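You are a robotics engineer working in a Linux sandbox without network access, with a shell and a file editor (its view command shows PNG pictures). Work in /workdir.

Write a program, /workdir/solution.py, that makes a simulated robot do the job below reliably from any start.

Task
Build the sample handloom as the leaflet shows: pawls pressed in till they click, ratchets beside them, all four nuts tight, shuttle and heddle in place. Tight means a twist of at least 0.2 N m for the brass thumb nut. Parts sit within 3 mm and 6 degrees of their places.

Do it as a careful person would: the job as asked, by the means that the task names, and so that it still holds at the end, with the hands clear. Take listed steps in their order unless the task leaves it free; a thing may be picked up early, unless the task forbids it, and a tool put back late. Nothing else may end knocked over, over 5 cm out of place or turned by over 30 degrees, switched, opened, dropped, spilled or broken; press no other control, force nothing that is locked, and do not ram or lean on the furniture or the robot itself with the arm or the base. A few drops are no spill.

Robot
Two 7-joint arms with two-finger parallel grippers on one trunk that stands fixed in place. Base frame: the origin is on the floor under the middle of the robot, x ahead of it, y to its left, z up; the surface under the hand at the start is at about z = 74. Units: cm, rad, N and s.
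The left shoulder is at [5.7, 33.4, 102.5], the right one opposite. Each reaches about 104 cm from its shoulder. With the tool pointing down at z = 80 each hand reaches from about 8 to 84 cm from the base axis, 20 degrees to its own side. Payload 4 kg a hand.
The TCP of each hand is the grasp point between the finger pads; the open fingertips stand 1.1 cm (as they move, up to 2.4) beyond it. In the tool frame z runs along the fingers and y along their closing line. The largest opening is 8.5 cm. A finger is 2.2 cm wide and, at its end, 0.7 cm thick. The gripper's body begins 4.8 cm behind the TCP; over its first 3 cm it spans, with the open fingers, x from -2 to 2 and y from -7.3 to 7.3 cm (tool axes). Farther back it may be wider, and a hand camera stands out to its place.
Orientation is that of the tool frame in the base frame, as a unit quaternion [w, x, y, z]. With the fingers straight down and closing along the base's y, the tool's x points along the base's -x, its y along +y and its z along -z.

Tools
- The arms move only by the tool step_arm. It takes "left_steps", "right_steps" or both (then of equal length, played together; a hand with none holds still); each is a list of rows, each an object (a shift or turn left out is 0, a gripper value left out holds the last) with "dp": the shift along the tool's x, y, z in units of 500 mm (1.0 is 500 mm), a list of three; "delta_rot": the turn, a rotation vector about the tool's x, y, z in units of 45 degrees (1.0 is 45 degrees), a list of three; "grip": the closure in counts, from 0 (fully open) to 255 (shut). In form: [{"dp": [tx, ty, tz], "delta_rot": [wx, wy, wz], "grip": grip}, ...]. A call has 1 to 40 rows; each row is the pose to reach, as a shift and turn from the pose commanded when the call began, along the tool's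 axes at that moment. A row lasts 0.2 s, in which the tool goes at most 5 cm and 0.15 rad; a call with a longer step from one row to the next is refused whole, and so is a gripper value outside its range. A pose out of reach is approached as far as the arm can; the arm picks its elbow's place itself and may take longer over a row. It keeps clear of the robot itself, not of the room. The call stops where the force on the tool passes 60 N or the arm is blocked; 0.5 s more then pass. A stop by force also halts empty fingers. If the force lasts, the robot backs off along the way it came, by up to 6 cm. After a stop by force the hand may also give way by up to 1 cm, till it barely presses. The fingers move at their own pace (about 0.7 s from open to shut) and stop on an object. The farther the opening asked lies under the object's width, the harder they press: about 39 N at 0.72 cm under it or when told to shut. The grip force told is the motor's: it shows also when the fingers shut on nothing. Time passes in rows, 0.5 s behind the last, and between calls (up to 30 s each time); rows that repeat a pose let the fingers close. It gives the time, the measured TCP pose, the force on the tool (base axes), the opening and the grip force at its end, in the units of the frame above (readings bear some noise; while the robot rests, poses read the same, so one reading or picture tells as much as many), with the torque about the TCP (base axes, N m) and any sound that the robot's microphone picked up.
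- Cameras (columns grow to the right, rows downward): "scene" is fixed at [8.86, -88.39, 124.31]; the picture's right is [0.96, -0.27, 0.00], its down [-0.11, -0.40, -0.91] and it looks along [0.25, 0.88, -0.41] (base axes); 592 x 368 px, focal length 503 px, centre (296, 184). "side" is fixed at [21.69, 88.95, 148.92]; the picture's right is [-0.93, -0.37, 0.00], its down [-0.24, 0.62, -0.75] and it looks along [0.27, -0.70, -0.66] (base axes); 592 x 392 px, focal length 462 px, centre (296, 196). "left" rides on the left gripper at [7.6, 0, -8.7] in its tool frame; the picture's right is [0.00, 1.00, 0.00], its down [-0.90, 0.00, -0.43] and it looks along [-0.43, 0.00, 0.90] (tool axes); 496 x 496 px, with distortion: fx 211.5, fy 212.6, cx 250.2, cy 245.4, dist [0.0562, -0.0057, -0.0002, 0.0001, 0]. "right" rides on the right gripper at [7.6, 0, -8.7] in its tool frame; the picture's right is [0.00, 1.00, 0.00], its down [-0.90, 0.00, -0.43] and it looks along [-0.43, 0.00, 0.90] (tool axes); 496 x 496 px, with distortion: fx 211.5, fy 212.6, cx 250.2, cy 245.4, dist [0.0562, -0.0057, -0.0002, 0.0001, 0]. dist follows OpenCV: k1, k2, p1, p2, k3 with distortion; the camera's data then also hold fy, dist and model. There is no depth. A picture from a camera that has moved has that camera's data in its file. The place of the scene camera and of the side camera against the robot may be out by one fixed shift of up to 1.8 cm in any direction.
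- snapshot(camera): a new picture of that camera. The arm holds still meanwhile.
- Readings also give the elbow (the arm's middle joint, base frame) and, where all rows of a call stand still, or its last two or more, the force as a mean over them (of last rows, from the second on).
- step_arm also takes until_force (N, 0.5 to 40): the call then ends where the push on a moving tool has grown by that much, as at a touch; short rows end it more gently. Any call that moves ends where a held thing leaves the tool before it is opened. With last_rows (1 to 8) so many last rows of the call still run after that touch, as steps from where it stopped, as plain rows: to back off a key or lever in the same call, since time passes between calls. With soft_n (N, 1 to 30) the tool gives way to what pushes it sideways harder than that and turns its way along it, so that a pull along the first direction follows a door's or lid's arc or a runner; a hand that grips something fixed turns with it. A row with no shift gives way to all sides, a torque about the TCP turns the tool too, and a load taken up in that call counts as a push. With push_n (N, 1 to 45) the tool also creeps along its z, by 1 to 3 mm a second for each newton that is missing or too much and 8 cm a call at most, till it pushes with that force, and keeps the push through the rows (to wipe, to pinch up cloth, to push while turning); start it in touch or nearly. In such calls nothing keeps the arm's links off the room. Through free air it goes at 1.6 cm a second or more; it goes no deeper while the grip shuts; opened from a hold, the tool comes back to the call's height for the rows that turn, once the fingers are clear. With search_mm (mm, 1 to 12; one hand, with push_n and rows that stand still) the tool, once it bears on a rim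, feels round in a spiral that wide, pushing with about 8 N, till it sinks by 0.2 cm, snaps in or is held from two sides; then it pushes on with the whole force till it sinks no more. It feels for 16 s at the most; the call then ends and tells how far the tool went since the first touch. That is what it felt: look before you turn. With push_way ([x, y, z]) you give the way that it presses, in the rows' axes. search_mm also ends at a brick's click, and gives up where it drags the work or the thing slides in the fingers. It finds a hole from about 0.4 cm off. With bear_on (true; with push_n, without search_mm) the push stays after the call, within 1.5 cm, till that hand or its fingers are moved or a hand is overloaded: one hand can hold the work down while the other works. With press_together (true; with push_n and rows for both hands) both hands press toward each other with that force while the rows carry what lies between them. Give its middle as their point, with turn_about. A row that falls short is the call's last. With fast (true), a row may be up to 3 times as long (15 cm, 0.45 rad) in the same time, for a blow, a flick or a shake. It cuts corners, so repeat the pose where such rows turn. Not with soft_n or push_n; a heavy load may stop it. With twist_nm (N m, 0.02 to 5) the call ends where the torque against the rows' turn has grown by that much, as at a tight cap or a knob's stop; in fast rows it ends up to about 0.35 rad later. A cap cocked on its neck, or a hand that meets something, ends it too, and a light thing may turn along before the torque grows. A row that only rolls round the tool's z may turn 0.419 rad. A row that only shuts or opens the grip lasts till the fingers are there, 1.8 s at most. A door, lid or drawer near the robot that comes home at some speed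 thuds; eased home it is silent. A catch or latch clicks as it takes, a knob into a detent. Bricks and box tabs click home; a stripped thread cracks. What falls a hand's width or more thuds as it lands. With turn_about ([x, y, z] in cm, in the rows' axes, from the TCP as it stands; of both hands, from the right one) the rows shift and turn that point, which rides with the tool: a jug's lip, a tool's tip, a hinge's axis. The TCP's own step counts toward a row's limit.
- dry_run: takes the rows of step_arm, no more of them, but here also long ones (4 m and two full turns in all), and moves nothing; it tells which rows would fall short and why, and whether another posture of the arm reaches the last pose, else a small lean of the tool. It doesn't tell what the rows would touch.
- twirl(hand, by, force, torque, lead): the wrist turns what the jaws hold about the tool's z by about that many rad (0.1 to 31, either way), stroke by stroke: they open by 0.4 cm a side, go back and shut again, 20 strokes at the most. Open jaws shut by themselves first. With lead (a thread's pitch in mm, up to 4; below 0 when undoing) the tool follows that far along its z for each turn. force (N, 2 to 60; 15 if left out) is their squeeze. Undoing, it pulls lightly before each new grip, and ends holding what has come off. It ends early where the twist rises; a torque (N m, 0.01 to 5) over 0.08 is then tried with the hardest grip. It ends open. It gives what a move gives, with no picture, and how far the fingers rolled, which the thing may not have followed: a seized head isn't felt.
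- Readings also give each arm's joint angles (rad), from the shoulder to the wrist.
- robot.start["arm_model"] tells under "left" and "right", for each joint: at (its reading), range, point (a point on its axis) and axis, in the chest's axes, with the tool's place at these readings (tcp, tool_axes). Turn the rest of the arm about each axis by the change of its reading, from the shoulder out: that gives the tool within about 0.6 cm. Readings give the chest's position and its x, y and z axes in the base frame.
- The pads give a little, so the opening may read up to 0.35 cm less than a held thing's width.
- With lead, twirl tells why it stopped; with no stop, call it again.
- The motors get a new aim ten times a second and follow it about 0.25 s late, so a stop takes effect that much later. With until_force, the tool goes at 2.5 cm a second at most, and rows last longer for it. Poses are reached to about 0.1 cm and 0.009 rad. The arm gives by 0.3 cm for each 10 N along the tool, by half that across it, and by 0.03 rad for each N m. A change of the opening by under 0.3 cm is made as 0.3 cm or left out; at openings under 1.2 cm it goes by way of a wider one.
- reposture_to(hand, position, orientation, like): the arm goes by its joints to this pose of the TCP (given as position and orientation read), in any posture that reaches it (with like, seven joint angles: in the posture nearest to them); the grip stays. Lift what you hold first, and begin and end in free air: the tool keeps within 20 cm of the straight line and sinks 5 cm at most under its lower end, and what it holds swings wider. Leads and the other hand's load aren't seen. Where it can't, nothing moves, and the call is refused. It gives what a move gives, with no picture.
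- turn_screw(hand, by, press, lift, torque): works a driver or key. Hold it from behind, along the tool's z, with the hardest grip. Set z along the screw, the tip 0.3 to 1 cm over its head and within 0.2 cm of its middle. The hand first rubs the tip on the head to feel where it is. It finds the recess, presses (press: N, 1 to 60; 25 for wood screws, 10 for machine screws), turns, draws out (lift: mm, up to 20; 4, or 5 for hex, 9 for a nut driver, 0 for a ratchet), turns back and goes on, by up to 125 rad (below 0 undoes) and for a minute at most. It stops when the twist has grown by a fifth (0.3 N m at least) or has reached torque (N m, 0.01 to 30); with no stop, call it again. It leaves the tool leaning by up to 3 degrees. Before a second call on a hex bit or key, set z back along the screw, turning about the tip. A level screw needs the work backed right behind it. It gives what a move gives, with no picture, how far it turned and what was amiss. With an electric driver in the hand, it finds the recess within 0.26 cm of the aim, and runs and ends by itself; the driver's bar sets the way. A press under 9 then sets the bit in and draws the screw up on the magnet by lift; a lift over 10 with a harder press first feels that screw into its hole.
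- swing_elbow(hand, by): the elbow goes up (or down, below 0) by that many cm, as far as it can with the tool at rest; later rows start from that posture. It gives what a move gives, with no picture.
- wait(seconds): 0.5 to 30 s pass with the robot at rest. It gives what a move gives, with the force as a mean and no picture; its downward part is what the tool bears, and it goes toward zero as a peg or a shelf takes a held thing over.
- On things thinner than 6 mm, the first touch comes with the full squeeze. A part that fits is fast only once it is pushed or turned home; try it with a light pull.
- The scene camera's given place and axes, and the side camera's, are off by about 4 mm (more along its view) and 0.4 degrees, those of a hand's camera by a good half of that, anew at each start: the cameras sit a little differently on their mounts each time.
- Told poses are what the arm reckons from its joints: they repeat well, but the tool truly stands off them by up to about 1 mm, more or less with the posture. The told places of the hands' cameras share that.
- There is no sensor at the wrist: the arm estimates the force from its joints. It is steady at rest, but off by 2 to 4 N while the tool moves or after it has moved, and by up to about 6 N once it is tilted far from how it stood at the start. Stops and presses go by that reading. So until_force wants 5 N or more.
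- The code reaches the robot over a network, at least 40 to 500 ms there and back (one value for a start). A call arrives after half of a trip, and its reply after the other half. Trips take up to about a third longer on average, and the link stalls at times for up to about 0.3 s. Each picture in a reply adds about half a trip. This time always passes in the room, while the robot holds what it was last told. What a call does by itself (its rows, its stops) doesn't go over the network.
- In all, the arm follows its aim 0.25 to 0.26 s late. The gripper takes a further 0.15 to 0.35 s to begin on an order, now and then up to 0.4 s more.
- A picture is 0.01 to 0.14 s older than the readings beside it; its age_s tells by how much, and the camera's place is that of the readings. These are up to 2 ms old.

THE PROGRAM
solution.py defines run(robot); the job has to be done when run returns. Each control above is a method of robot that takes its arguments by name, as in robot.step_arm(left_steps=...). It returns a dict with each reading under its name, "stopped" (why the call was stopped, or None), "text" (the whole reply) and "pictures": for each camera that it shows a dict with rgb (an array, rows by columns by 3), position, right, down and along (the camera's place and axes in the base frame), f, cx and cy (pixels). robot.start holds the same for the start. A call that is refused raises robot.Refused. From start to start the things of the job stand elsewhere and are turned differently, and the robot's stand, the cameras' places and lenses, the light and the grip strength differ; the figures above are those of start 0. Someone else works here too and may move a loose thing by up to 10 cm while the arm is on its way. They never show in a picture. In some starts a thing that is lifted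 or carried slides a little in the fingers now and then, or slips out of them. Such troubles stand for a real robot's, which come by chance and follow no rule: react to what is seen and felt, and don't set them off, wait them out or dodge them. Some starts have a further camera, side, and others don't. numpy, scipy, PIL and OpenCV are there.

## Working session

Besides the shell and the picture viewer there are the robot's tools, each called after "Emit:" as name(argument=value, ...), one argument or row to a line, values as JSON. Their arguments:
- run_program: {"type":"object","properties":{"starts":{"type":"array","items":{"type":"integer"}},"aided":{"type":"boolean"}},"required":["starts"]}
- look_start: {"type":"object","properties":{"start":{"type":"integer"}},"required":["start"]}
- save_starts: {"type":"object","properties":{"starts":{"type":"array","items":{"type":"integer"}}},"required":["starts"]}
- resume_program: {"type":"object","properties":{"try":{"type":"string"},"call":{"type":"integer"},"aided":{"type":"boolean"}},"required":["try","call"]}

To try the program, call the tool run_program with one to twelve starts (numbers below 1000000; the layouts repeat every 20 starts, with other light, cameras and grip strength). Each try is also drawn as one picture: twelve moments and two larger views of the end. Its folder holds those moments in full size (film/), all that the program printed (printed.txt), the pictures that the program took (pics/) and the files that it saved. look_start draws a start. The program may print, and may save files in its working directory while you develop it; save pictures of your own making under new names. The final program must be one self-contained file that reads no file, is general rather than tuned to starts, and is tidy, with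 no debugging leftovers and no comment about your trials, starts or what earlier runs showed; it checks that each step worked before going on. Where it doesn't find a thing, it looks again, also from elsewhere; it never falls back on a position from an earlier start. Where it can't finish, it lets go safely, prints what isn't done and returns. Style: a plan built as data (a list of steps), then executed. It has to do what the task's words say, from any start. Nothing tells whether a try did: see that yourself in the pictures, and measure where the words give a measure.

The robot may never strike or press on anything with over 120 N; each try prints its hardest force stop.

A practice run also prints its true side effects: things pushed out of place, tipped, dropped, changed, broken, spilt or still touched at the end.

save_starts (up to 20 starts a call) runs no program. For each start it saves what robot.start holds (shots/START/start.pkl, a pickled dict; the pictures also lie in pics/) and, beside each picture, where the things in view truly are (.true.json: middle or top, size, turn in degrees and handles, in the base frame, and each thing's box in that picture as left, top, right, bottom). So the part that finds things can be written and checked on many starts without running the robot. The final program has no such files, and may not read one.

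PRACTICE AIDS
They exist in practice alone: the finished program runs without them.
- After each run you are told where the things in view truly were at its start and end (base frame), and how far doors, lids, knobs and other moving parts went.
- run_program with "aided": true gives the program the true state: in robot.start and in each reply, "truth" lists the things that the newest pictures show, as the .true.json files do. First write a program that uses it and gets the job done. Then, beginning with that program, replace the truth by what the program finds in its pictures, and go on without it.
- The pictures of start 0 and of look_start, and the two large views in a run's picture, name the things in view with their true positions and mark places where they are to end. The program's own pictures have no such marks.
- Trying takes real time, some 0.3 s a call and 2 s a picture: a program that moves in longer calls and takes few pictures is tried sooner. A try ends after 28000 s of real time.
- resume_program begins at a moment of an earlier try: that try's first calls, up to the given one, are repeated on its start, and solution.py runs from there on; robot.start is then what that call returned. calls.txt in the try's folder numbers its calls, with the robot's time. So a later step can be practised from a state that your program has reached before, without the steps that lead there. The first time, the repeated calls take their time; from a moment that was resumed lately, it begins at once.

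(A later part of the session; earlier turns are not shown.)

```bash
cd /workdir; cat src/g_bench.py src/h_plan.py src/i_look.py
```

```text
# ---------------------------------------------------------------- the bench and moving over it

OVER_LOOSE_PARTS = TABLE_Z + 13


@dataclass(eq=False)
class Part:
    kind: Kind
    pose: np.ndarray
    handled: bool = False
    troubles: int = 0

    def solids(self):
        return self.kind.shape.solids.moved(self.pose)


@dataclass(eq=False)
class Held(Part):
    """A part in the fingers, with its pose in the tool's frame and the pose that it was taken from."""
    width: float = 0.0
    origin: np.ndarray = None


class Bench:
    """What is known to stand on the table, and the two hands that work over it, one at a time."""

    def __init__(self, robot):
        self.hands = [Hand(robot, "left"), Hand(robot, "right")]
        self.tray = self.base = self.held = None
        self.loose, self.built = [], []
        self.working = list(self.hands)
        self.trying, self.failed = None, []

    @property
    def hand(self):
        return self.working[0]

    def nearest_hand(self, point):
        """The hand to send to a point: the one that holds something, or else the nearer."""
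        return self.hand if self.held else min(self.hands, key=lambda hand: norm(hand.arm.shoulder - point))

    def fixtures(self):
        if self.tray is None:
            return box((15, 150), 120, (TABLE_Z - 10, TABLE_Z + 12))
        return (TABLE + BOARD + HOLDERS + LEAFLET + RAGS).moved(self.tray)

    def loom(self):
        """The base with all that is built on it, as one shape."""
        return Shape.joined([(BASE, np.eye(4))] + [(part.kind.shape, part.pose) for part in self.built])

    def solids(self, *left_out, with_loom=True):
        out = self.fixtures() + union(part.solids() for part in self.loose if part not in left_out)
        if with_loom and self.base is not None:
            out += (BASE.solids + union(part.solids() for part in self.built if part not in left_out)).moved(self.base)
        return out

    def load(self):
        """The solids of what the working hand holds."""
        return self.held.solids().moved(self.hand.pose) if self.held else Solids()

    def skin(self, opening):
        """Points on a hand and what it holds, and the extra room that each wants."""
        points, extra = hand_skin(round(min(opening, WIDE), 1))
        load = apply(self.held.pose, self.held.kind.shape.skin) if self.held else np.zeros((0, 3))
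        return np.r_[points, load], np.r_[extra, np.zeros(len(load))]

    def still_held(self):
        if self.held and self.hand.opening < self.held.width - 0.5:
            raise Slipped(f"a {self.held.kind.name} slipped out of the {self.hand.name} hand")

    def call_on(self, hand):
        """Sends the other hand to its resting place."""
        for other in self.hands:
            if other is not hand and other in self.working:
                self.rest(other)
        self.working = [hand]

    def rest(self, hand):
        self.travel(hand, shift(14, 69 * hand.side, 103) @ turn(Z, 90 * hand.side) @ DOWN)

    def route(self, hand, goal, opening):
        """The lowest clear way to the goal that the joints can follow, in three legs: up, across and down."""
        joints = hand.arm.posture(goal, 0.05)
        if joints is None:
            raise Trouble(f"the {hand.name} hand cannot reach that far")
        solids, (points, extra) = self.solids(), self.skin(max(opening, hand.opening))
        lowest = min(goal[2, 3], hand.pose[2, 3])
        if not self.held and norm((goal - hand.pose)[:2, 3]) > 6:
            lowest = max(lowest, OVER_LOOSE_PARTS)

        def room(T):
            return solids.room(apply(T, points), extra)

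        for wanted, draw_in in itertools.product((1.5, 0.5), (0, 4, 9)):
            tries = 0
            for z in np.arange(lowest, 114, 2.0):
                start, end = (self.over(hand, T, z, draw_in) for T in (hand.pose, goal))
                across = hand.crossing(start, end, joints)
                if any(room(T) < wanted for T in across[::-1] + [start]):
                    continue
                legs = between(hand.pose, start, 2), across, between(end, goal, 2.5)
                path = sum(legs, [])
                if draw_in and any(room(T) < max(0, min(wanted, room(goal), room(hand.pose)) - 0.1) for T in path):
                    continue
                if hand.arm.track(path, hand.joints)[1] > 0.03:
                    return legs, joints
                tries += 1
                if tries == 3:
                    break
        return None, joints

    @staticmethod
    def over(hand, T, z, draw_in):
        """A pose raised to at least z, and drawn in towards the middle of the arm's reach."""
        out = apply(T, WRIST_POINT)[:2] - hand.arm.shoulder[:2]
        return shift(*(unit(out) * draw_in * np.sign(45 - norm(out))), 0) @ at_height(T, max(z, T[2, 3]))

    def travel(self, hand, goal, opening=None):
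        """Takes the tool to the goal, clear of all that is known."""
        for _ in range(3):
            legs, joints = self.route(hand, goal, opening or hand.opening)
            for leg in legs or ():
                if leg is not legs[1] and len(leg) == 1 and gap(hand.pose, leg[0])[0] < 0.15:
                    continue
                stopped = hand.play(leg, opening if leg is legs[1] else None)
                self.still_held()
                if "force" in (stopped or ""):
                    raise Trouble(f"the {hand.name} arm met something on its way")
                if stopped:
                    break
            if legs and not stopped and gap(hand.pose, goal)[1] < 2:
                return
            self.unwind(hand, goal, joints)
        raise Trouble(f"the {hand.name} arm finds no way")

    def unwind(self, hand, goal, joints):
        """Goes by the joints, high over the bench, where no straight way suits the wrist."""
        DBG('  unwind', hand.name, ypr(hand.pose), ypr(goal))  #dbg
        start, end = (self.over(hand, T, 102, 10) for T in (hand.pose, goal))
        hand.move(self.over(hand, hand.pose, 92, 1))
        hand.move(start)
        like = hand.arm.solve(end, joints)
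        hand.reposture(end, joints if like is None else like)
        self.still_held()

    def lookout(self, hand, target, distance, apart_from=(), near=None, sight=None, slant=15, broadside=np.zeros(3)):
        """A tool pose whose camera has a clear sight of the target, from another side than the given views.

        Broadside is the line of a long thing, which is best seen from across it.
        """
        solids = self.solids()
        near = hand.pose if near is None else near
        now = hand.arm.posture(near, 0)
        points, extra = self.skin(hand.opening)
        aim = CAMERA[:3, :3] @ unit(np.array([0, -0.12, 1]))
        options = []
        for yaw, pitch, roll, farther in itertools.product(range(0, 360, 30), (-35, -18, 0, 18), (-24, 0, 24), (0, 5, 11)):
            T = turn(Z, yaw) @ turn(Y, -pitch) @ turn(X, roll) @ DOWN
            ray = T[:3, :3] @ aim
            T[:3, 3] = target - (distance + farther) * ray - T[:3, :3] @ CAMERA[:3, 3]
            spread = min([np.degrees(norm(ray - unit(target - view.eye))) for view in apart_from] + [34])
            cost = gap(near, T)[1] / 60 + abs(tilt_of(-ray) - slant) / 15 + farther / 6 + (34 - spread) / 6
            options.append((cost + 4 * (abs(ray @ broadside) + abs(T[:3, 0] @ broadside)), T))
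        best = None
        around = target + np.array([(1, 1, 0.7), (1, -1, 0.7), (-1, 1, 0.7), (-1, -1, 0.7)])
        for cost, T in sorted(options, key=lambda option: option[0]):
            if best is not None and cost > best[0]:
                break
            joints = hand.arm.posture(T, 0.25)
            if joints is None or solids.room(apply(T, points), extra) < 1.5:
                continue
            cost += 4 * (sight or solids).hides(around, apply(T, CAMERA[:3, 3])).mean()
            cost += 0 if now is None else abs(joints - now).max() / 3
            if best is None or cost < best[0]:
                best = cost, T
        if best is None:
            raise Trouble(f"the {hand.name} hand cannot get a sight of that place")
        return best[1]

    def look_at(self, hand, target, distance, **options):
        self.call_on(hand)
        self.travel(hand, self.lookout(hand, np.asarray(target, float), distance, **options))
        view = hand.look()
        view.blockers += self.load()
        return view


# ---------------------------------------------------------------- choosing grasps

STANDOFF = 4.0
LET_GO = 0.8
NEVER = 1e3


@dataclass(eq=False)
class Grasp:
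    """The tool's pose in a held part's frame, and the poses from which closing the fingers leads to it."""
    hold: Hold
    tool: np.ndarray
    approaches: np.ndarray
    cost: float


@functools.lru_cache(None)
def grasps_of(kind):
    """All grasps of a kind in which only the pads meet it."""
    out = []
    for hold in kind.holds:
        points, extra = hand_skin(round(hold.width + LET_GO, 1))
        pivot = shift(0, 0, finger_tip(hold.width) - 0.7)
        for side, around, (rank, bite) in itertools.product(SIDES, turns(hold.axis, 15), enumerate(hold.bites)):
            way = around[:3, :3] @ np.roll(hold.axis, 1)
            tool = frame(hold.point + way * (bite - finger_tip(hold.width)), side * hold.axis, way)
            if kind.shape.solids.room(apply(tool, points), extra) > 0.15:
                askew = [tool @ pivot @ turn(X, 10 * s) @ inv(pivot) for s in SIDES if kind is not BASES]
                askew = [T for T in askew if kind.shape.solids.room(apply(T, points), extra) > 0.08]
                out.append(Grasp(hold, tool, np.array([tool] + askew), hold.cost + 0.4 * rank))
    return out


@dataclass
class Move:
    """One hand's carrying of a part from its start to its end pose."""
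    cost: float
    hand: Hand = None
    grasp: Grasp = None
    start: np.ndarray = None
    approach: np.ndarray = None
    opening: float = 0.0
    end: np.ndarray = None


def leaning(tools, easy, most):
    """The cost of each tool pose's lean from straight down."""
    lean = np.degrees(np.arccos(np.clip(-tools[:, 2, 2], -1, 1)))
    return np.where(lean < most, (lean / easy) ** 1.5, NEVER)


def turning(tools, T):
    """The turn from T to each tool pose, in half turns."""
    return np.arccos(np.clip((np.einsum("nij,ij->n", tools[:, :3, :3], T[:3, :3]) - 1) / 2, -1, 1)) / np.pi


class Planner:
    """Finds the easiest move of one part among the things that stand round it."""

    def __init__(self, bench, part, *ignored):
        self.bench, self.part, self.solids = bench, part, bench.solids(part, *ignored)
        self.known = {}

    def strain(self, hand, T, rise):
        """The cost for an arm of holding the tool here, and of coming down to it."""
        joints = hand.arm.posture(T, 0.08)
        if joints is None or hand.arm.posture(shift(0, 0, rise + 0.5) @ T, 0.08) is None:
            return NEVER
        failed = sum(who is hand and gap(T, before)[0] < 2 and gap(T, before)[1] < 20 for who, before in self.bench.failed)
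        return 3 * max(0, 0.7 - joints[3]) + 2 * max(0, 0.4 - hand.arm.margin(joints)) + 1.5 * failed

    def crowding(self, T, opening):
        """The cost of how near the open hand comes to other things, here and on its way in."""
        points, extra = hand_skin(round(opening, 1))
        room = self.solids.room(apply(T, points[::7]), extra[::7], 0.5)
        for back in (0, 2, STANDOFF):
            if room < 0.06:
                break
            room = min(room, self.solids.room(apply(T @ shift(0, 0, -back), points), extra, 0.5))
        return NEVER if room < 0.06 else 8 * max(0, 0.33 - room)

    def stance(self, hand, T, openings, rise):
        """The cost of a tool pose with the best of the openings, and that opening."""
        if not hand.arm.spans(T):
            return NEVER, None
        key = np.round(T + 1e-4, 2).tobytes(), openings, rise
            self.known[key] = min((self.crowding(T, opening) + 0.3 * rank, opening) for rank, opening in enumerate(openings))
        cost, opening = self.known[key]
        if cost < NEVER and (hand, key) not in self.known:
            self.known[hand, key] = cost + self.strain(hand, T, rise)
        return self.known.get((hand, key), NEVER), opening

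    def easiest(self, hand, tools, costs, openings, rise, limit):
        """Which of the tool poses is cheapest, given what each costs at the least."""
        best = limit, None, None
        for i in np.argsort(costs):
            if costs[i] >= best[0] - 0.05:
                break
            cost, opening = self.stance(hand, tools[i], openings, rise)
            if costs[i] + cost < best[0]:
                best = costs[i] + cost, i, opening
        return best

    def best_move(self, ends=None, end_costs=0, entry=0, easy=30, most=56, limit=25):
        """The cheapest move to one of the end poses, where the tool may lean easily and at most by so many degrees.

        Without end poses, the cheapest way just to take the part.
        """
        kind, best = self.part.kind, Move(limit)
        if ends is not None and not len(ends):
            return best
        starts, options = self.part.pose @ np.array(kind.twins), []
        for grasp in grasps_of(kind):
            picks = (starts[None] @ grasp.approaches[:, None]).reshape(-1, 4, 4)
            first = leaning(picks, 30, 62) + 1.5 * (np.arange(len(picks)) >= len(starts))
            second = np.zeros(1) if ends is None else leaning(ends @ grasp.tool, easy, most) + end_costs
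            options.append((grasp.cost + first.min() + second.min(), grasp, picks, first, second))
        for least, grasp, picks, first, second in sorted(options, key=lambda option: option[0]):
            if least >= best.cost - 0.05:
                break
            width = grasp.hold.width
            for hand in self.bench.hands:
                spent = grasp.cost + 0.4 * (hand not in self.bench.working)
                cost, i, opening = self.easiest(hand, picks, first + 0.3 * turning(picks, hand.pose),
                                                (width + 1.4, width + 0.8), STANDOFF, best.cost - spent - second.min())
                if i is None:
                    continue
                way, twin = divmod(i, len(starts))
                move = Move(spent + cost, hand, grasp, starts[twin], grasp.approaches[way], opening)
                if ends is not None:
                    puts = ends @ grasp.tool
                    cost, j, _ = self.easiest(hand, puts, second + 0.8 * turning(puts, picks[i]),
                                              (width + LET_GO,), entry + 1.5, best.cost - move.cost)
                    if j is None:
                        continue
                    move.cost, move.end = move.cost + cost, ends[j]
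                best = move
        return best

    def can_take(self):
        return self.best_move().hand is not None

    def to_seat(self, seat, limit=25):
        kind = self.part.kind
        if kind is NUTS and tilt_of(self.part.pose[:3, 2]) > 2:
            return Move(NEVER)
        return self.best_move(seat @ np.array(kind.twins), 0, kind.entry, 15, 2 if kind is NUTS else 56, limit)

    def resting_places(self, bound_for, rests, keep_off=0):
        """Free poses on the felt that the hands at the part and at its goal can both reach, with their costs."""
        kind, tray, here = self.part.kind, self.bench.tray, self.part.pose[:3, 3]
        spots = apply(tray, [(x, y, -BASE_THICK) for x in np.arange(-18, 12, 1.5) for y in np.arange(-42, 40, 2.0)])
        things = self.solids.floors(False)
        free = things.distance(spots + 0.5 * Z)
        costs = np.maximum(0, 5 - free) / 5 + np.maximum(0, 12 - things.distance(spots + 7 * Z)) / 8
        costs += (norm(spots - here, axis=1) + norm(spots - bound_for, axis=1)) / 120
        costs += 2 * (norm(spots - self.bench.base[:3, 3], axis=1) < 12)
        for point, weight in ((here, 0.05), (bound_for, 0.3)):
            shoulder = min((hand.arm.shoulder for hand in self.bench.hands), key=lambda at: norm(at - point))
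            costs += weight * np.maximum(0, np.abs(norm((spots - shoulder)[:, :2], axis=1) - 48) - 17)
        for _, before in self.bench.failed:
            costs += 1.5 * (norm((spots - before[:3, 3])[:, :2], axis=1) < 4)
        ends, end_costs, taken = [], [], []
        for i in np.argsort(costs):
            if free[i] < 2 or norm(spots[i] - here) < keep_off or any(norm(spots[i] - other) < 6 for other in taken):
                continue
            count = len(ends)
            for around, (rest, cost) in itertools.product(turns(Z, 30), rests):
                T = tray @ around @ rest
                T[:3, 3] = spots[i] - Z * (kind.shape.skin @ T[2, :3]).min()
                skin = apply(T, kind.shape.skin)
                if things.room(skin) > 1 and BOARD.moved(tray).distance(skin * (1, 1, 0) + Z * (TABLE_Z + 0.4)).max() < -0.39:
                    ends.append(T)
                    end_costs.append(costs[i] + cost)
            if len(ends) > count:
                taken.append(spots[i])
            if len(taken) == 9:
                break
        return np.array(ends), np.array(end_costs) - min(end_costs, default=0)

    def to_felt(self, seat):
        """A move that sets the part down the right way up, or else so that a next move can do that."""
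        kind, tilt = self.part.kind, tilt_of(self.part.pose[:3, 2])
        rests = [(np.eye(4), 0)]
        if kind is NUTS:
            rests += [(turn(Y, angle), abs(angle) / 15) for angle in (-30, -15, 15, 30)]
        elif tilt > 125:
            rests += [(rest, 2) for rest in kind.rests[1:5]]
        elif tilt > 55 and not self.part.handled:
            rests += [(levelled(kind, shift(-self.part.pose[:3, 3]) @ self.part.pose)[0], 5)]
        ends, costs = self.resting_places(seat[:3, 3], rests)
        best = Move(NEVER)
        for tried in range(60):
            move = self.best_move(ends, costs, 1)
            if move.hand is None or move.cost >= best.cost or tried > 5 and best.hand is not None:
                break
            then = Planner(self.bench, Part(kind, kind.tidied(levelled(kind, move.end)[0])), self.part)
            onward = then.to_seat(seat, 14)
            if onward.hand is None and tilt_of(then.part.pose[:3, 2]) > 55:
                onward = then.best_move(*then.resting_places(seat[:3, 3], rests[:1]), 1)
                onward.cost += 5
            if onward.hand is not None:
                move.cost += onward.cost
                best = min(best, move, key=lambda option: option.cost)
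            costs = costs + [NEVER * np.allclose(end, move.end) for end in ends]
        return best

    def out_of_the_way(self):
        return self.best_move(*self.resting_places(self.part.pose[:3, 3], [(np.eye(4), 0)], 9), 1)


# ---------------------------------------------------------------- keeping track of things

# Where to look for the base, as tool positions; then where each hand looks over the tray, and for what.
OVERVIEWS = (((42, -12), (58, -12), (54, 6), (42, 10)), ((34, -26), (50, -28), (62, -2), (34, 0)))
SWEEPS = {"right": ((-15, -12), (-10, -28), (-12, -43), (2, -43), (14, -43), (8, -26)),
          "left": ((-17, 19), (-17, 36), (-4, 42), (-3, 20), (12, 22), (16, 40), (4, 34))}
GROUPS = {"right": ([CLOTH_BEAMS], [WARP_BEAMS], [SHUTTLES], [PAWLS] * 2, [NUTS] * 4),
          "left": ([HEDDLES], [CHEEKS] * 2, [BEARINGS] * 4 + [POSTS] * 2)}
SURE = 0.55


class Finder(Bench):
    """Finds the base and the parts with the hands' cameras."""

    def find_base(self):
        hand, views = self.hands[1], []
        self.call_on(hand)
        for spots in OVERVIEWS:
            for x, y in spots:
                self.travel(hand, shift(x, y, 101) @ turn(Z, -20) @ DOWN, WIDE)
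                views.append(hand.look())
            for _, fit in hunt([BASES], views, ((20, -45, TABLE_Z + BOARD_THICK), (90, 40, BASE_Z + 0.1)), Solids()):
                if fit.support > SURE:
                    self.base = at_height(levelled(BASES, fit.pose)[0], BASE_Z)
                    self.tray = self.base.copy()
                    return
        raise Trouble("the base is not to be seen")

    def calibrate(self, hand, first):
        """Measures the hand's camera against the base, and brings the hand's reckoning into line with it."""
        views, middle = [], self.base[:3, 3]
        for attempt in range(2):
            for yaw in (0, 60, 120, 170):
                near = at_height(shift(middle), 95) @ turn(Z, hand.side * (yaw + 30 * attempt)) @ DOWN
                views.append(self.look_at(hand, middle, 30, apart_from=views, near=near, slant=22))
            seen = fit_mount(views, BASE, self.base, Solids(), 0.05)
            DBG('calibrated', hand.name, ypr(seen), ypr(hand.mount), rate_pose(views, BASE, seen).support)  #dbg
            if rate_pose(views, BASE, seen).support > SURE:
                if first:
                    self.base = at_height(levelled(BASES, seen)[0], BASE_Z)
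                    self.tray = self.base.copy()
                hand.correct(self.base[:3, 3] - seen[:3, 3], views)
                return views
            views, hand.mount[:] = [], np.eye(4)
        raise Trouble(f"the {hand.name} camera does not show the base clearly")

    def region(self, kind, middle, half):
        """The lowest and highest corner of the space round a point in which a part may lie."""
        corners = apply(self.tray, [(x, y, 0) for x in (-23, 28) for y in (-58, 56)])
        low, high = np.maximum(corners.min(0), middle - half), np.minimum(corners.max(0), middle + half)
        on_loom = bool(self.built) and norm((middle - self.base[:3, 3])[:2]) < 25
        return (*low[:2], TABLE_Z), (*high[:2], TABLE_Z + (11.5 if on_loom or kind is HEDDLES else 8))

    def sweep(self, hand, slant, offset=0):
        spots = apply(self.tray, [(x + offset, y, -1) for x, y in SWEEPS[hand.name]])
        return [self.look_at(hand, spot, 28, slant=slant) for spot in spots]

    def collect(self, wanted, views, middle, half):
        """Adds the parts found to the loose ones, and strikes them off the wanted kinds."""
        for kind, fit in hunt(wanted, views, self.region(wanted[0], middle, half), self.solids()):
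            self.loose.append(Part(kind, kind.tidied(fit.pose)))
            wanted.remove(kind)
            DBG('found', kind.name, ypr(self.loose[-1].pose), fit.support)  #dbg

    def search_tray(self, groups):
        """Looks over the whole tray from new sides till the groups of parts are all found."""
        for slant, offset in ((22, -3), (12, 4)):
            if any(groups):
                views = [view for hand in self.hands for view in self.sweep(hand, slant, offset)]
                views += [self.look_at(self.hand, apply(self.base, (x, 0, 0)), 28) for x in (-14, 2)]
                for wanted in filter(None, groups):
                    self.collect(wanted, views, self.tray[:3, 3], 60)

    def survey(self):
        self.find_base()
        groups = []
        for hand in self.hands[::-1]:
            views = self.calibrate(hand, first=not groups) + self.sweep(hand, 8)
            for wanted in map(list, GROUPS[hand.name]):
                self.collect(wanted, views, apply(self.tray, (0, 30 * hand.side, 0)), np.array((30, 28, 0)))
                groups.append(wanted)
        self.search_tray(groups)

    def survey_again(self):
        """Finds all loose parts afresh. One that does not show is still taken to be where it was."""
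        known, kinds = self.loose, [part.kind for part in self.loose]
        views = [view for hand in self.hands for view in self.sweep(hand, 15, 2)]
        self.loose = []
        for group in sum(GROUPS.values(), ()):
            wanted = [kind for kind in kinds if kind in group]
            if wanted:
                self.collect(wanted, views, self.tray[:3, 3], 60)
            for kind in wanted:
                found = [part.pose for part in self.loose if part.kind is kind]
                self.loose.append(max((part for part in known if part.kind is kind),
                                      key=lambda part: min((gap(part.pose, T)[0] for T in found), default=0)))

    def look_closely(self, hand, kind, T, views, slant, **options):
        """Adds a picture of a part from a new side."""
        views.append(self.look_at(hand, T[:3, 3], 20 if kind.small else 25, apart_from=views, slant=slant,
                                  broadside=T[:3, :3] @ kind.shape.long_axis, **options))

    def examine(self, hand, part, near):
        """Fits a loose part from close by. Returns the pictures, or None if it had to be sought elsewhere."""
        kind, middle, views = part.kind, part.pose[:3, 3].copy(), []
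        others = self.solids(part)
        for slant in (25, 22, 30):
            self.look_closely(hand, kind, part.pose, views, slant, near=near, sight=others)
            if len(views) > 1:
                fit = settle(kind, views, [part.pose], others.near(middle, 30))
                DBG('examined', kind.name, ypr(kind.tidied(fit.pose)), fit.support, len(views))  #dbg
                if fit.support > (SURE if len(views) > 2 else 0.63) and gap(fit.pose, part.pose)[0] < 0.7:
                    part.pose = kind.tidied(fit.pose)
                    return views
        self.loose.remove(part)
        wanted = [kind]
        self.collect(wanted, views, middle, 6 + kind.shape.size)
        if not wanted and gap(self.loose[-1].pose, part.pose)[0] < 2.5:
            part.pose, self.loose[-1] = self.loose[-1].pose, part
            return views
        print(f"A {kind.name} is no longer where it was.")
        self.seek(wanted, hand, middle)
        return None

    def seek(self, wanted, hand, middle):
        """Looks for a missing part round where it was, and then all over the tray."""
        if wanted:
            spots = [middle * (1, 1, 0) + Z * BASE_Z + 7 * T[:3, 0] for T in turns(Z, 90)]
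            views = [self.look_at(hand, spot, 29, slant=12) for spot in spots]
            self.collect(wanted, views, middle, 14 + wanted[0].shape.size)
        self.search_tray([wanted])
        if wanted:
            raise Trouble(f"a {wanted[0].name} is not to be found")

    def follow_loom(self, views, in_front=Solids()):
        """Follows the loom, which slides easily on the felt. Returns whether it is still near where it was."""
        loom, others = self.loom(), self.solids(with_loom=False) + in_front
        jolts = [shift(0.8 * T[:3, 0]) for T in turns(Z, 60)] + [turn(Z, 3 * s) for s in SIDES]
        best = Fit(self.base, 0, 0)
        for jolt in SAME + jolts:
            fit = fit_pose(views, loom, self.base @ jolt, others, ON_BASE_LEVEL, (8, 5, 4, 3, 2, 2))
            best = max(best, fit, key=lambda fit: fit.support)
            if best.support > 0.6:
                break
        DBG('  base', ypr(best.pose)[:4], 'by', ypr(inv(self.base) @ best.pose)[[0, 1, 3]], best.support, best.count)  #dbg
        if best.support > 0.45:
            self.base = at_height(levelled(BASES, best.pose)[0], BASE_Z)
        return best.support > 0.45

    def find_loom(self):
        """Fits the loom afresh from farther off."""
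        hand, views = self.nearest_hand(self.base[:3, 3]), []
        for count in (3, 6):
            while len(views) < count:
                views.append(self.look_at(hand, self.base[:3, 3], 31, apart_from=views[-2:]))
            if self.follow_loom(views):
                return
            for _, fit in hunt([BASES], views, self.region(BASES, self.base[:3, 3], 28), self.solids(with_loom=False)):
                self.base = at_height(levelled(BASES, fit.pose)[0], BASE_Z)
            if self.follow_loom(views):
                return
        raise Trouble("the loom is not to be found")

    def lies_in(self, part, seat, play):
        """Whether a part lies in a seat of the loom, by pictures from several sides that are each tied to the loom."""
        hand, kind, views, tied = self.hand, part.kind, [self.hand.look()], []
        for slant in (38, 30, 42, None):
            if self.follow_loom(views[-1:]):
                tied.append(views[-1].moved(inv(self.base)))
            if len(tied) > 1:
                others = self.solids(part).moved(inv(self.base))
                fit = max((fit_pose(tied, kind.shape, seat @ slide, others, leeway(3, 0.2), (5, 4, 3, 2, 2))
                           for slide in SAME + kind.shape.slides()), key=lambda fit: fit.support)
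                if part in self.loose:
                    part.pose = kind.tidied(self.base @ fit.pose)
                distance, angle = gap(seat, fit.pose)
                DBG('  confirm', ypr(fit.pose @ inv(seat))[3:], fit.pose[:3, 3] - seat[:3, 3], fit.support, fit.count)  #dbg
                if fit.support > 0.47 and distance < play and (angle < 3.7 or kind is NUTS):
                    return True
            if slant:
                self.look_closely(hand, kind, self.base @ seat, views, slant, sight=self.solids(part))
        return False
```

```bash
cd /workdir; cat src/j_build.py src/k_leaflet.py
```

```text
# ---------------------------------------------------------------- building

THREAD_PITCH, NUT_TORQUE = 1.0, 0.3


@dataclass
class Step:
    """One part to put in, with its seat in the base's frame.

    It slides down till it stands off its seat by so much, and counts as down within the slack.
    The push is given in the grip; secure takes the part home and tells whether it got there.
    """
    name: str
    kind: Kind
    seat: np.ndarray
    slack: float = 0.45
    stands_off: float = 0.0
    push: float = 0.0
    secure: object = None


def squared(pose, hold):
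    """A part's pose in the tool's frame once the pads have centred and squared it."""
    axis = pose[:3, :3] @ hold.axis
    out = spin(np.cross(axis, Y * np.sign(axis[1]))) @ pose
    pinched = apply(inv(pose), (0, 0, finger_tip(hold.width) - 0.7))
    pinched += hold.axis * (hold.axis @ (hold.point - pinched))
    out[:3, 3] = apply(pose, pinched) * (1, 0, 1) - out[:3, :3] @ pinched
    return out


class Builder(Finder):
    """Puts the parts together."""

    # -- taking and setting down

    def take(self, part, move, views):
        """Looks once more from just over the part, closes on it and lifts it straight up."""
        hand, kind, hold = move.hand, part.kind, move.grasp.hold
        self.travel(hand, move.start @ move.approach @ shift(0, 0, -STANDOFF), move.opening)
        view, others = hand.look(), self.solids(part)
        level = levelled(kind, move.start)[1] < 1
        fit = fit_pose(views + [view], kind.shape, move.start, others,
                       leeway((0.02, 0.02, 5) if level else 3, 0.3), (4, 3, 2, 2))
        last = rate_pose([view], kind.shape, fit.pose, others)
        DBG('  take', hand.name, ypr(fit.pose), 'by', ypr(inv(move.start) @ fit.pose), fit.support, last.support, last.count)  #dbg
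        if last.support < 0.33 and last.count > 12:
            raise Trouble(f"the {kind.name} is no longer where it was")
        tool = fit.pose @ move.approach
        hand.move(tool @ shift(0, 0, 0.5 - STANDOFF))
        hand.move(tool, 0.4, until_force=9)
        if gap(hand.pose, tool)[0] > 0.35:
            DBG('  blocked', ypr(inv(tool) @ hand.pose), hand.force)  #dbg
            raise Trouble(f"the fingers do not get round the {kind.name}")
        hand.grip(0)
        DBG('  held', hand.opening, ypr(inv(tool) @ hand.pose), hand.force)  #dbg
        if abs(hand.opening - hold.width) > 0.35:
            hand.grip(max(move.opening, hand.opening + LET_GO))
            raise Trouble(f"the {kind.name} is not squarely between the fingers")
        self.loose.remove(part)
        self.held = Held(kind, squared(inv(hand.pose) @ fit.pose, hold), width=hold.width, origin=fit.pose)
        on_loom = fit.pose[2, 3] > BASE_Z + 1.5 and gap(fit.pose, self.base)[0] < 18
        hand.lift(max(3, kind.entry + 1.5) if on_loom else 3)
        self.still_held()

    def check_hold(self, view):
        """Measures the part in the fingers, where it can only have slid along the pads.

        One picture tells little along its line of sight, so the part is taken to stay put that way.
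        """
        hand, held = self.hand, self.held
        shape, T, others = held.kind.shape, hand.pose @ held.pose, self.solids()
        sight, pivot = frame(view.eye, hand.pose[:3, 1], T[:3, 3] - view.eye), hand.pose @ shift(0, 0, 1.5)
        best = still = fit_pose([view], shape, T, others, leeway(0.1, (0.02, 0.005, 0.01), sight), (3, 2, 2))
        jolts = [shift(0.5 * s * axis) for axis in (X, Z) for s in SIDES] + [turn(Y, angle) for angle in (-15, -6, 6, 15)]
        for guesses in ([T], [pivot @ jolt @ inv(pivot) @ T for jolt in jolts] + [T @ slide for slide in shape.slides()]):
            if best.support < 0.52:
                fit = max((fit_pose([view], shape, guess, others, leeway((0.05, 4, 0.05), (0.5, 0.01, 0.06), sight),
                                    (10, 7, 5, 3, 2, 2)) for guess in guesses), key=lambda fit: fit.support)
                best = fit if fit.support > best.support + 0.12 else best
        DBG('  in hand', *((ypr(inv(pivot) @ f.pose @ inv(T) @ pivot)[[0, 2, 4]], f.support) for f in ([still] if best is still else [still, best])), still.count)  #dbg
        held.pose = inv(hand.pose) @ best.pose
        return gap(T, best.pose)

    def tool_for(self, pose, rise=0.0):
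        return shift(0, 0, rise) @ pose @ inv(self.held.pose)

    def height_over(self, pose):
        return (self.hand.pose @ self.held.pose)[2, 3] - pose[2, 3]

    def lower(self, goal, entry, slack, search_mm=3):
        """Lets the held part down onto its goal, feeling for the way in where it bears on a rim."""
        hand = self.hand
        hand.move(self.tool_for(goal, entry + 0.6), 1.5)
        hand.move(self.tool_for(goal, entry + 0.4))
        hand.move(self.tool_for(goal, -0.4), 0.15, until_force=6)
        DBG('  lowered', (hand.pose @ self.held.pose - goal)[:3, 3], hand.force)  #dbg
        before = np.inf
        while search_mm and slack < self.height_over(goal) < before - 0.3:
            self.still_held()
            before = self.height_over(goal)
            hand.press(8, 3, search_mm=search_mm)
            DBG('  searched', (hand.pose @ self.held.pose - goal)[:3, 3], brief(hand.reply)[17:200])  #dbg
        self.still_held()
        return self.height_over(goal) <= slack

    def let_go(self):
        """Opens the fingers and draws back. Returns the part, which is then a loose one."""
        hand, part = self.hand, Part(self.held.kind, self.hand.pose @ self.held.pose, handled=True)
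        hand.grip(self.held.width + LET_GO)
        self.held = None
        self.loose.append(part)
        hand.draw_back(STANDOFF)
        return part

    def set_down(self, end, anyhow=False):
        kind = self.held.kind
        self.travel(self.hand, self.tool_for(end, 3))
        self.check_hold(self.hand.look())
        if not self.lower(end, 0.8 if kind.small else 1.8, 0.6, 0 if kind.small else 3) and not anyhow:
            self.hand.lift(2)
            raise Trouble("something is in the way on the felt")
        part = self.let_go()
        part.pose = kind.tidied(levelled(kind, part.pose)[0])

    def put_aside(self, seat):
        """Sets the held part down on free felt, or else where it came from."""
        hand, held = self.hand, self.held
        planner = Planner(self, Part(held.kind, hand.pose @ held.pose))
        ends, index = (), None
        if held.kind.small:
            ends, costs = planner.resting_places(seat[:3, 3], [(np.eye(4), 0)] + [(rest, 4) for rest in held.kind.rests[1:]])
            tools = ends.reshape(-1, 4, 4) @ inv(held.pose)
            costs = costs + leaning(tools, 30, 62) + turning(tools, hand.pose)
            index = planner.easiest(hand, tools, costs, (held.width + LET_GO,), 3, 40)[1]
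        end = held.origin if index is None else ends[index]
        self.trying = hand, self.tool_for(end)
        self.set_down(end, anyhow=True)

    # -- putting in

    def aim(self, seat, rise):
        """Brings the held part over its seat and measures both by the camera."""
        kind = self.held.kind
        for _ in range(3):
            self.travel(self.hand, self.tool_for(self.base @ seat, rise))
            view, before = self.hand.look(), self.base
            distance, angle = self.check_hold(view)
            if distance > (0.9 if kind.small else 2.5) or angle > 12:
                raise Trouble(f"the {kind.name} has slid too far in the fingers")
            if not self.follow_loom([view], self.load()):
                self.find_loom()
            elif gap(before, self.base)[0] < 1:
                return
        raise Trouble("the loom does not stay in sight")

    def put_in(self, step, seat):
        """Puts the held part into its seat, aiming first from over the top of the loom."""
        hand, kind = self.hand, step.kind
        over_all = STUD_TOP + 2 - apply(seat, kind.shape.skin)[:, 2].min()
        if over_all > kind.entry + 3 and hand.arm.posture(self.tool_for(self.base @ seat, over_all + 1)) is not None:
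            self.aim(seat, over_all)
        for attempt in range(4):
            self.aim(seat, kind.entry + 1.5)
            goal = shift(0, 0, step.stands_off) @ self.base @ seat
            if self.lower(goal, kind.entry - step.stands_off, step.slack, 3 + attempt // 2):
                if step.push and not hand.clicked and tilt_of(-hand.pose[:3, 2]) < 5:
                    hand.press(step.push)
                return
            hand.lift(kind.entry + 1.5 - self.height_over(self.base @ seat))
            self.still_held()
        raise Trouble(f"the {step.name} does not go in")

    def stand_over(self, step, height, opening):
        """Takes the handier hand upright over the part just built. Returns the pose with its tips at this height."""
        def tool(y):
            return frame(apply(self.base @ step.seat, (height + finger_tip(opening)) * Z), y, -Z)

        planner, tools = Planner(self, self.built[-1]), np.array([tool(T[:3, 1]) for T in turns(Z, 30)])
        (_, index, _), hand = min(((planner.easiest(hand, tools, turning(tools, hand.pose) + (hand is not self.hand),
                                                    (opening,), STANDOFF, 25), hand) for hand in self.hands),
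                                  key=lambda option: option[0][0])
        if index is None:
            raise Trouble(f"no hand gets at the {step.name} from above")
        self.call_on(hand)
        self.travel(hand, shift(0, 0, STANDOFF) @ tools[index], opening)
        if not self.follow_loom([hand.look()]):
            raise Trouble("the loom is not where it was")
        return tool(hand.pose[:3, 1])

    def press_home(self, step):
        """Presses on a pawl's top with the shut fingers till it clicks, unless it has already."""
        for force in (35, 45):
            if not any(hand.clicked for hand in self.hands):
                tool = self.stand_over(step, 3, 0)
                self.hand.move(shift(0, 0, 1.2) @ tool, 1.5)
                self.hand.move(shift(0, 0, -0.3) @ tool, 0.15, until_force=7)
                self.hand.press(force, 8)
                self.hand.draw_back(STANDOFF)
                self.hand.grip(3)
                DBG('  pressed', force, self.hand.clicked)  #dbg
        return any(hand.clicked for hand in self.hands)

    def tighten(self, step):
        """Runs a nut down its thread till it is tight on its block."""
        opening = NUTS.holds[0].width + 1
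        tool = self.stand_over(step, 0.1, opening)
        hand, rolled = self.hand, 0
        hand.move(shift(0, 0, STANDOFF - 1) @ tool)
        for _ in range(6):
            hand.move(tool, 0.4, until_force=12)
            reply = hand.call("twirl", hand=hand.name, by=25, lead=THREAD_PITCH, torque=NUT_TORQUE)
            rolled += reply.get("fingers rolled", 0)
            DBG('  twirled', (hand.pose - tool)[:3, 3], hand.force, brief(reply))  #dbg
            if hand.opening < opening - 0.5:
                hand.grip(opening)
            tight = "rose to the torque" in reply["text"]
            if tight and rolled > 30:
                break
            tool = frame(tool[:3, 3] * Z + hand.pose[:3, 3] * (1, 1, 0), hand.pose[:3, 1], -Z)
            tool = at_height(tool, BASE_Z + step.seat[2, 3] + finger_tip(opening) + 0.1 - min(rolled, 25) / 90)
        hand.draw_back(STANDOFF)
        return tight and self.lies_in(self.built[-1], step.seat, 0.28)

    # -- the steps

    def choose(self, part, step):
        """The move to the seat, or one to the felt where that is much the easier. Tells which it is."""
        planner, seat = Planner(self, part), self.base @ step.seat
        if not planner.can_take():
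            return Move(NEVER), False
        if part.kind is not step.kind:
            return planner.out_of_the_way(), False
        direct, detour = planner.to_seat(seat), 12 if part.handled else 2.5
        if direct.hand is None or part.kind.small and direct.cost > detour + 1.5:
            aside = planner.to_felt(seat)
            if aside.hand is not None and (direct.hand is None or aside.cost + detour < direct.cost):
                aside.cost += detour
                return aside, False
        return direct, True

    def attempt(self, step, part):
        """Takes one part on by one move. Returns whether it is then in its seat."""
        move, views = self.choose(part, step)[0], None
        hand = move.hand or self.nearest_hand(part.pose[:3, 3])
        for _ in range(3):
            views = self.examine(hand, part, None if move.hand is None else move.start @ move.approach)
            if views is None:
                return False
            move, direct = self.choose(part, step)
            if move.hand in (hand, None):
                break
            hand = move.hand
        if move.hand is not self.hand:
            raise Trouble(f"no hand can take the {part.kind.name} as it lies")
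        DBG('move', step.name, hand.name, direct, move.cost, ypr(move.start @ move.approach), ypr(move.end @ move.grasp.tool), move.grasp.hold.point, move.opening)  #dbg
        self.trying = hand, move.start @ move.approach
        self.take(part, move, views)
        self.trying = hand, move.end @ move.grasp.tool
        if not direct:
            self.set_down(move.end)
            return False
        seat = inv(self.base) @ move.end
        for each in self.hands:
            each.clicked = False
        self.put_in(step, seat)
        part, play = self.let_go(), 0.35 if step.secure else 0.2
        if not (step.push and hand.clicked or self.lies_in(part, shift(0, 0, step.stands_off) @ seat, play)):
            raise Trouble(f"the {step.name} is not in its place")
        self.loose.remove(part)
        self.built.append(Part(step.kind, seat))
        return True

    def next_part(self, step):
        """The part that lies in the seat's way, else the easiest one for the step or one that hems that in."""
        seat = self.base @ step.seat
        if not any(part.kind is step.kind for part in self.loose):
            self.seek([step.kind], self.nearest_hand(seat[:3, 3]), seat[:3, 3])
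        for part in self.loose:
            if part.solids().room(apply(seat, step.kind.shape.skin)) < 0.1:
                return part
        parts = [part for part in self.loose if part.kind is step.kind]
        costs = [self.choose(part, step)[0].cost + 2 * part.troubles - 3 * part.handled for part in parts]
        if min(costs) > 15:
            for part, other in itertools.product(parts, self.loose):
                if (other.kind.small and other.kind is not step.kind and gap(part.pose, other.pose)[0] < 14
                        and not Planner(self, part).can_take() and Planner(self, part, other).can_take()
                        and self.choose(other, step)[0].hand is not None):
                    return other
        return parts[np.argmin(costs)]

    def install(self, step):
        """Does one step, going on from where things stand after each trouble."""
        placed, part, trouble, troubles = False, None, None, 0
        for _ in range(16):
            try:
                if trouble:
                    self.recover(step, part, trouble, afresh=troubles in (3, 6) and not placed)
                trouble = self.trying = None
                if not placed:
                    part = self.next_part(step)
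                    placed = self.attempt(step, part)
                if placed and step.secure and not step.secure(self, step):
                    raise Trouble(f"the {step.name} has not gone home")
                if placed:
                    return
            except Trouble as error:
                print(f"{step.name}: {error}")
                trouble, troubles = error, troubles + 1
                if troubles > 8:
                    break
        raise Unfinished(f"the {step.name} could not be put in")

    def recover(self, step, part, trouble, afresh):
        """Empties the hand, takes it clear and looks at what may have changed."""
        hand = self.hand
        if self.trying and not isinstance(trouble, Slipped):
            self.failed.append(self.trying)
        self.trying = None
        if part in self.loose:
            part.troubles += 1
        if isinstance(trouble, Slipped):
            lost, self.held = self.held, None
            hand.move(shift(0, 0, 3) @ hand.pose, opening=5)
            self.seek([lost.kind], hand, apply(hand.pose, lost.pose[:3, 3]))
        elif self.held:
            self.put_aside(self.base @ step.seat)
        else:
            hand.draw_back(2)
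        self.find_loom()
        if afresh:
            self.survey_again()

    def draw_base_near(self):
        """Slides the base a little where a stud is out of an upright hand's easy reach."""
        studs = apply(self.base, [(s * STUD_X, t * STUD_Y, 0) for s in SIDES for t in SIDES])
        part, things = Part(BASES, self.base), self.solids(with_loom=False).floors(False)

        def cost(step):
            reach = max(min(norm((stud + step - hand.arm.shoulder)[:2]) for hand in self.hands) for stud in studs)
            blocked = things.room(apply(shift(step) @ self.base, BASE.skin)) < 0.45
            return max(reach, 69) + 0.15 * norm(step) + NEVER * blocked

        steps = [np.array((x, y, 0)) for x in np.arange(-3.3, 0.1, 0.3) for y in np.arange(-3, 3.1, 0.5) if np.hypot(x, y) < 4]
        step = min(steps, key=cost)
        if cost(np.zeros(3)) < 70.3 or cost(step) > cost(np.zeros(3)):
            return
        base, self.base = self.base, None
        move = Planner(self, part).best_move(np.array([shift(step) @ base]), most=40)
        self.base = base
        DBG('shift base', step, cost(step), move.cost)  #dbg
        if move.hand is None:
            raise Unfinished("the base is too far off")
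        hand, tool = move.hand, move.start @ move.approach
        self.call_on(hand)
        self.travel(hand, tool @ shift(0, 0, -STANDOFF), move.opening)
        if self.follow_loom([hand.look()]):
            hand.move(self.base @ move.grasp.tool, 0.6, until_force=9)
            hand.grip(0)
            if abs(hand.opening - move.grasp.hold.width) < 0.35:
                before = hand.pose
                hand.move(shift(step) @ hand.pose, 0.4, until_force=20)
                self.base = shift((hand.pose - before)[:3, 3] * (1, 1, 0)) @ self.base
            hand.grip(move.grasp.hold.width + LET_GO)
            hand.draw_back(STANDOFF)
        self.find_loom()

    def stand_clear(self):
        """Lets go of what is held, as low as it can, and takes both hands away."""
        if self.held:
            self.hand.move(at_height(self.hand.pose, TABLE_Z + 2), 0.3, until_force=7)
            self.let_go()
        for hand in self.working:
            self.rest(hand)


# ---------------------------------------------------------------- the leaflet

ENDS, FLANKS = {"back": 1, "front": -1}, {"left": 1, "right": -1}


def facing(s):
    return turn(Z, 0 if s > 0 else 180)


PLAN = [
    *(Step(f"{end} pawl", PAWLS, shift(s * SOCKET_X, SOCKET_Y, 1.9), stands_off=0.1, push=30, secure=Builder.press_home)
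      for end, s in ENDS.items()),
    *(Step(f"{flank} cheek", CHEEKS, shift(0, t * STUD_Y, 2.5)) for flank, t in FLANKS.items()),
    Step("warp beam", WARP_BEAMS, shift(AXLE_X, 0, 4.72), slack=0.25),
    Step("cloth beam", CLOTH_BEAMS, shift(-AXLE_X, 0, 4.72), slack=0.25),
    *(Step(f"{end} {flank} bearing block", BEARINGS, shift(s * (STUD_X + 1.8), t * STUD_Y, 5.7) @ facing(s), slack=0.4)
      for flank, t in FLANKS.items() for end, s in ENDS.items()),
    *(Step(f"{end} {flank} nut", NUTS, shift(s * STUD_X, t * STUD_Y, 7.2), stands_off=0.62, secure=Builder.tighten)
      for flank, t in FLANKS.items() for end, s in ENDS.items()),
    *(Step(f"{flank} heddle block", POSTS, shift(0, t * STUD_Y, 6.4) @ facing(t)) for flank, t in FLANKS.items()),
    Step("shuttle", SHUTTLES, shift(SHUTTLE_X, 0, 4.65), slack=0.25),
    Step("heddle", HEDDLES, shift(0, 0, 10.2)),
]


def run(robot):
    builder, to_do = Builder(robot), list(PLAN)
    try:
        builder.survey()
        builder.draw_base_near()
        while to_do:
            builder.install(to_do[0])
            print(f"{to_do.pop(0).name}: done")
            DBG('time', builder.hand.reply['time_s'], 'cpu', time.process_time())  #dbg
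    except (Trouble, Unfinished) as reason:
        print(f"Stopped: {reason}. Not done: {', '.join(step.name for step in to_do)}.")
    try:
        builder.stand_clear()
    except Trouble as reason:
        print(f"The hands are not clear: {reason}.")
```

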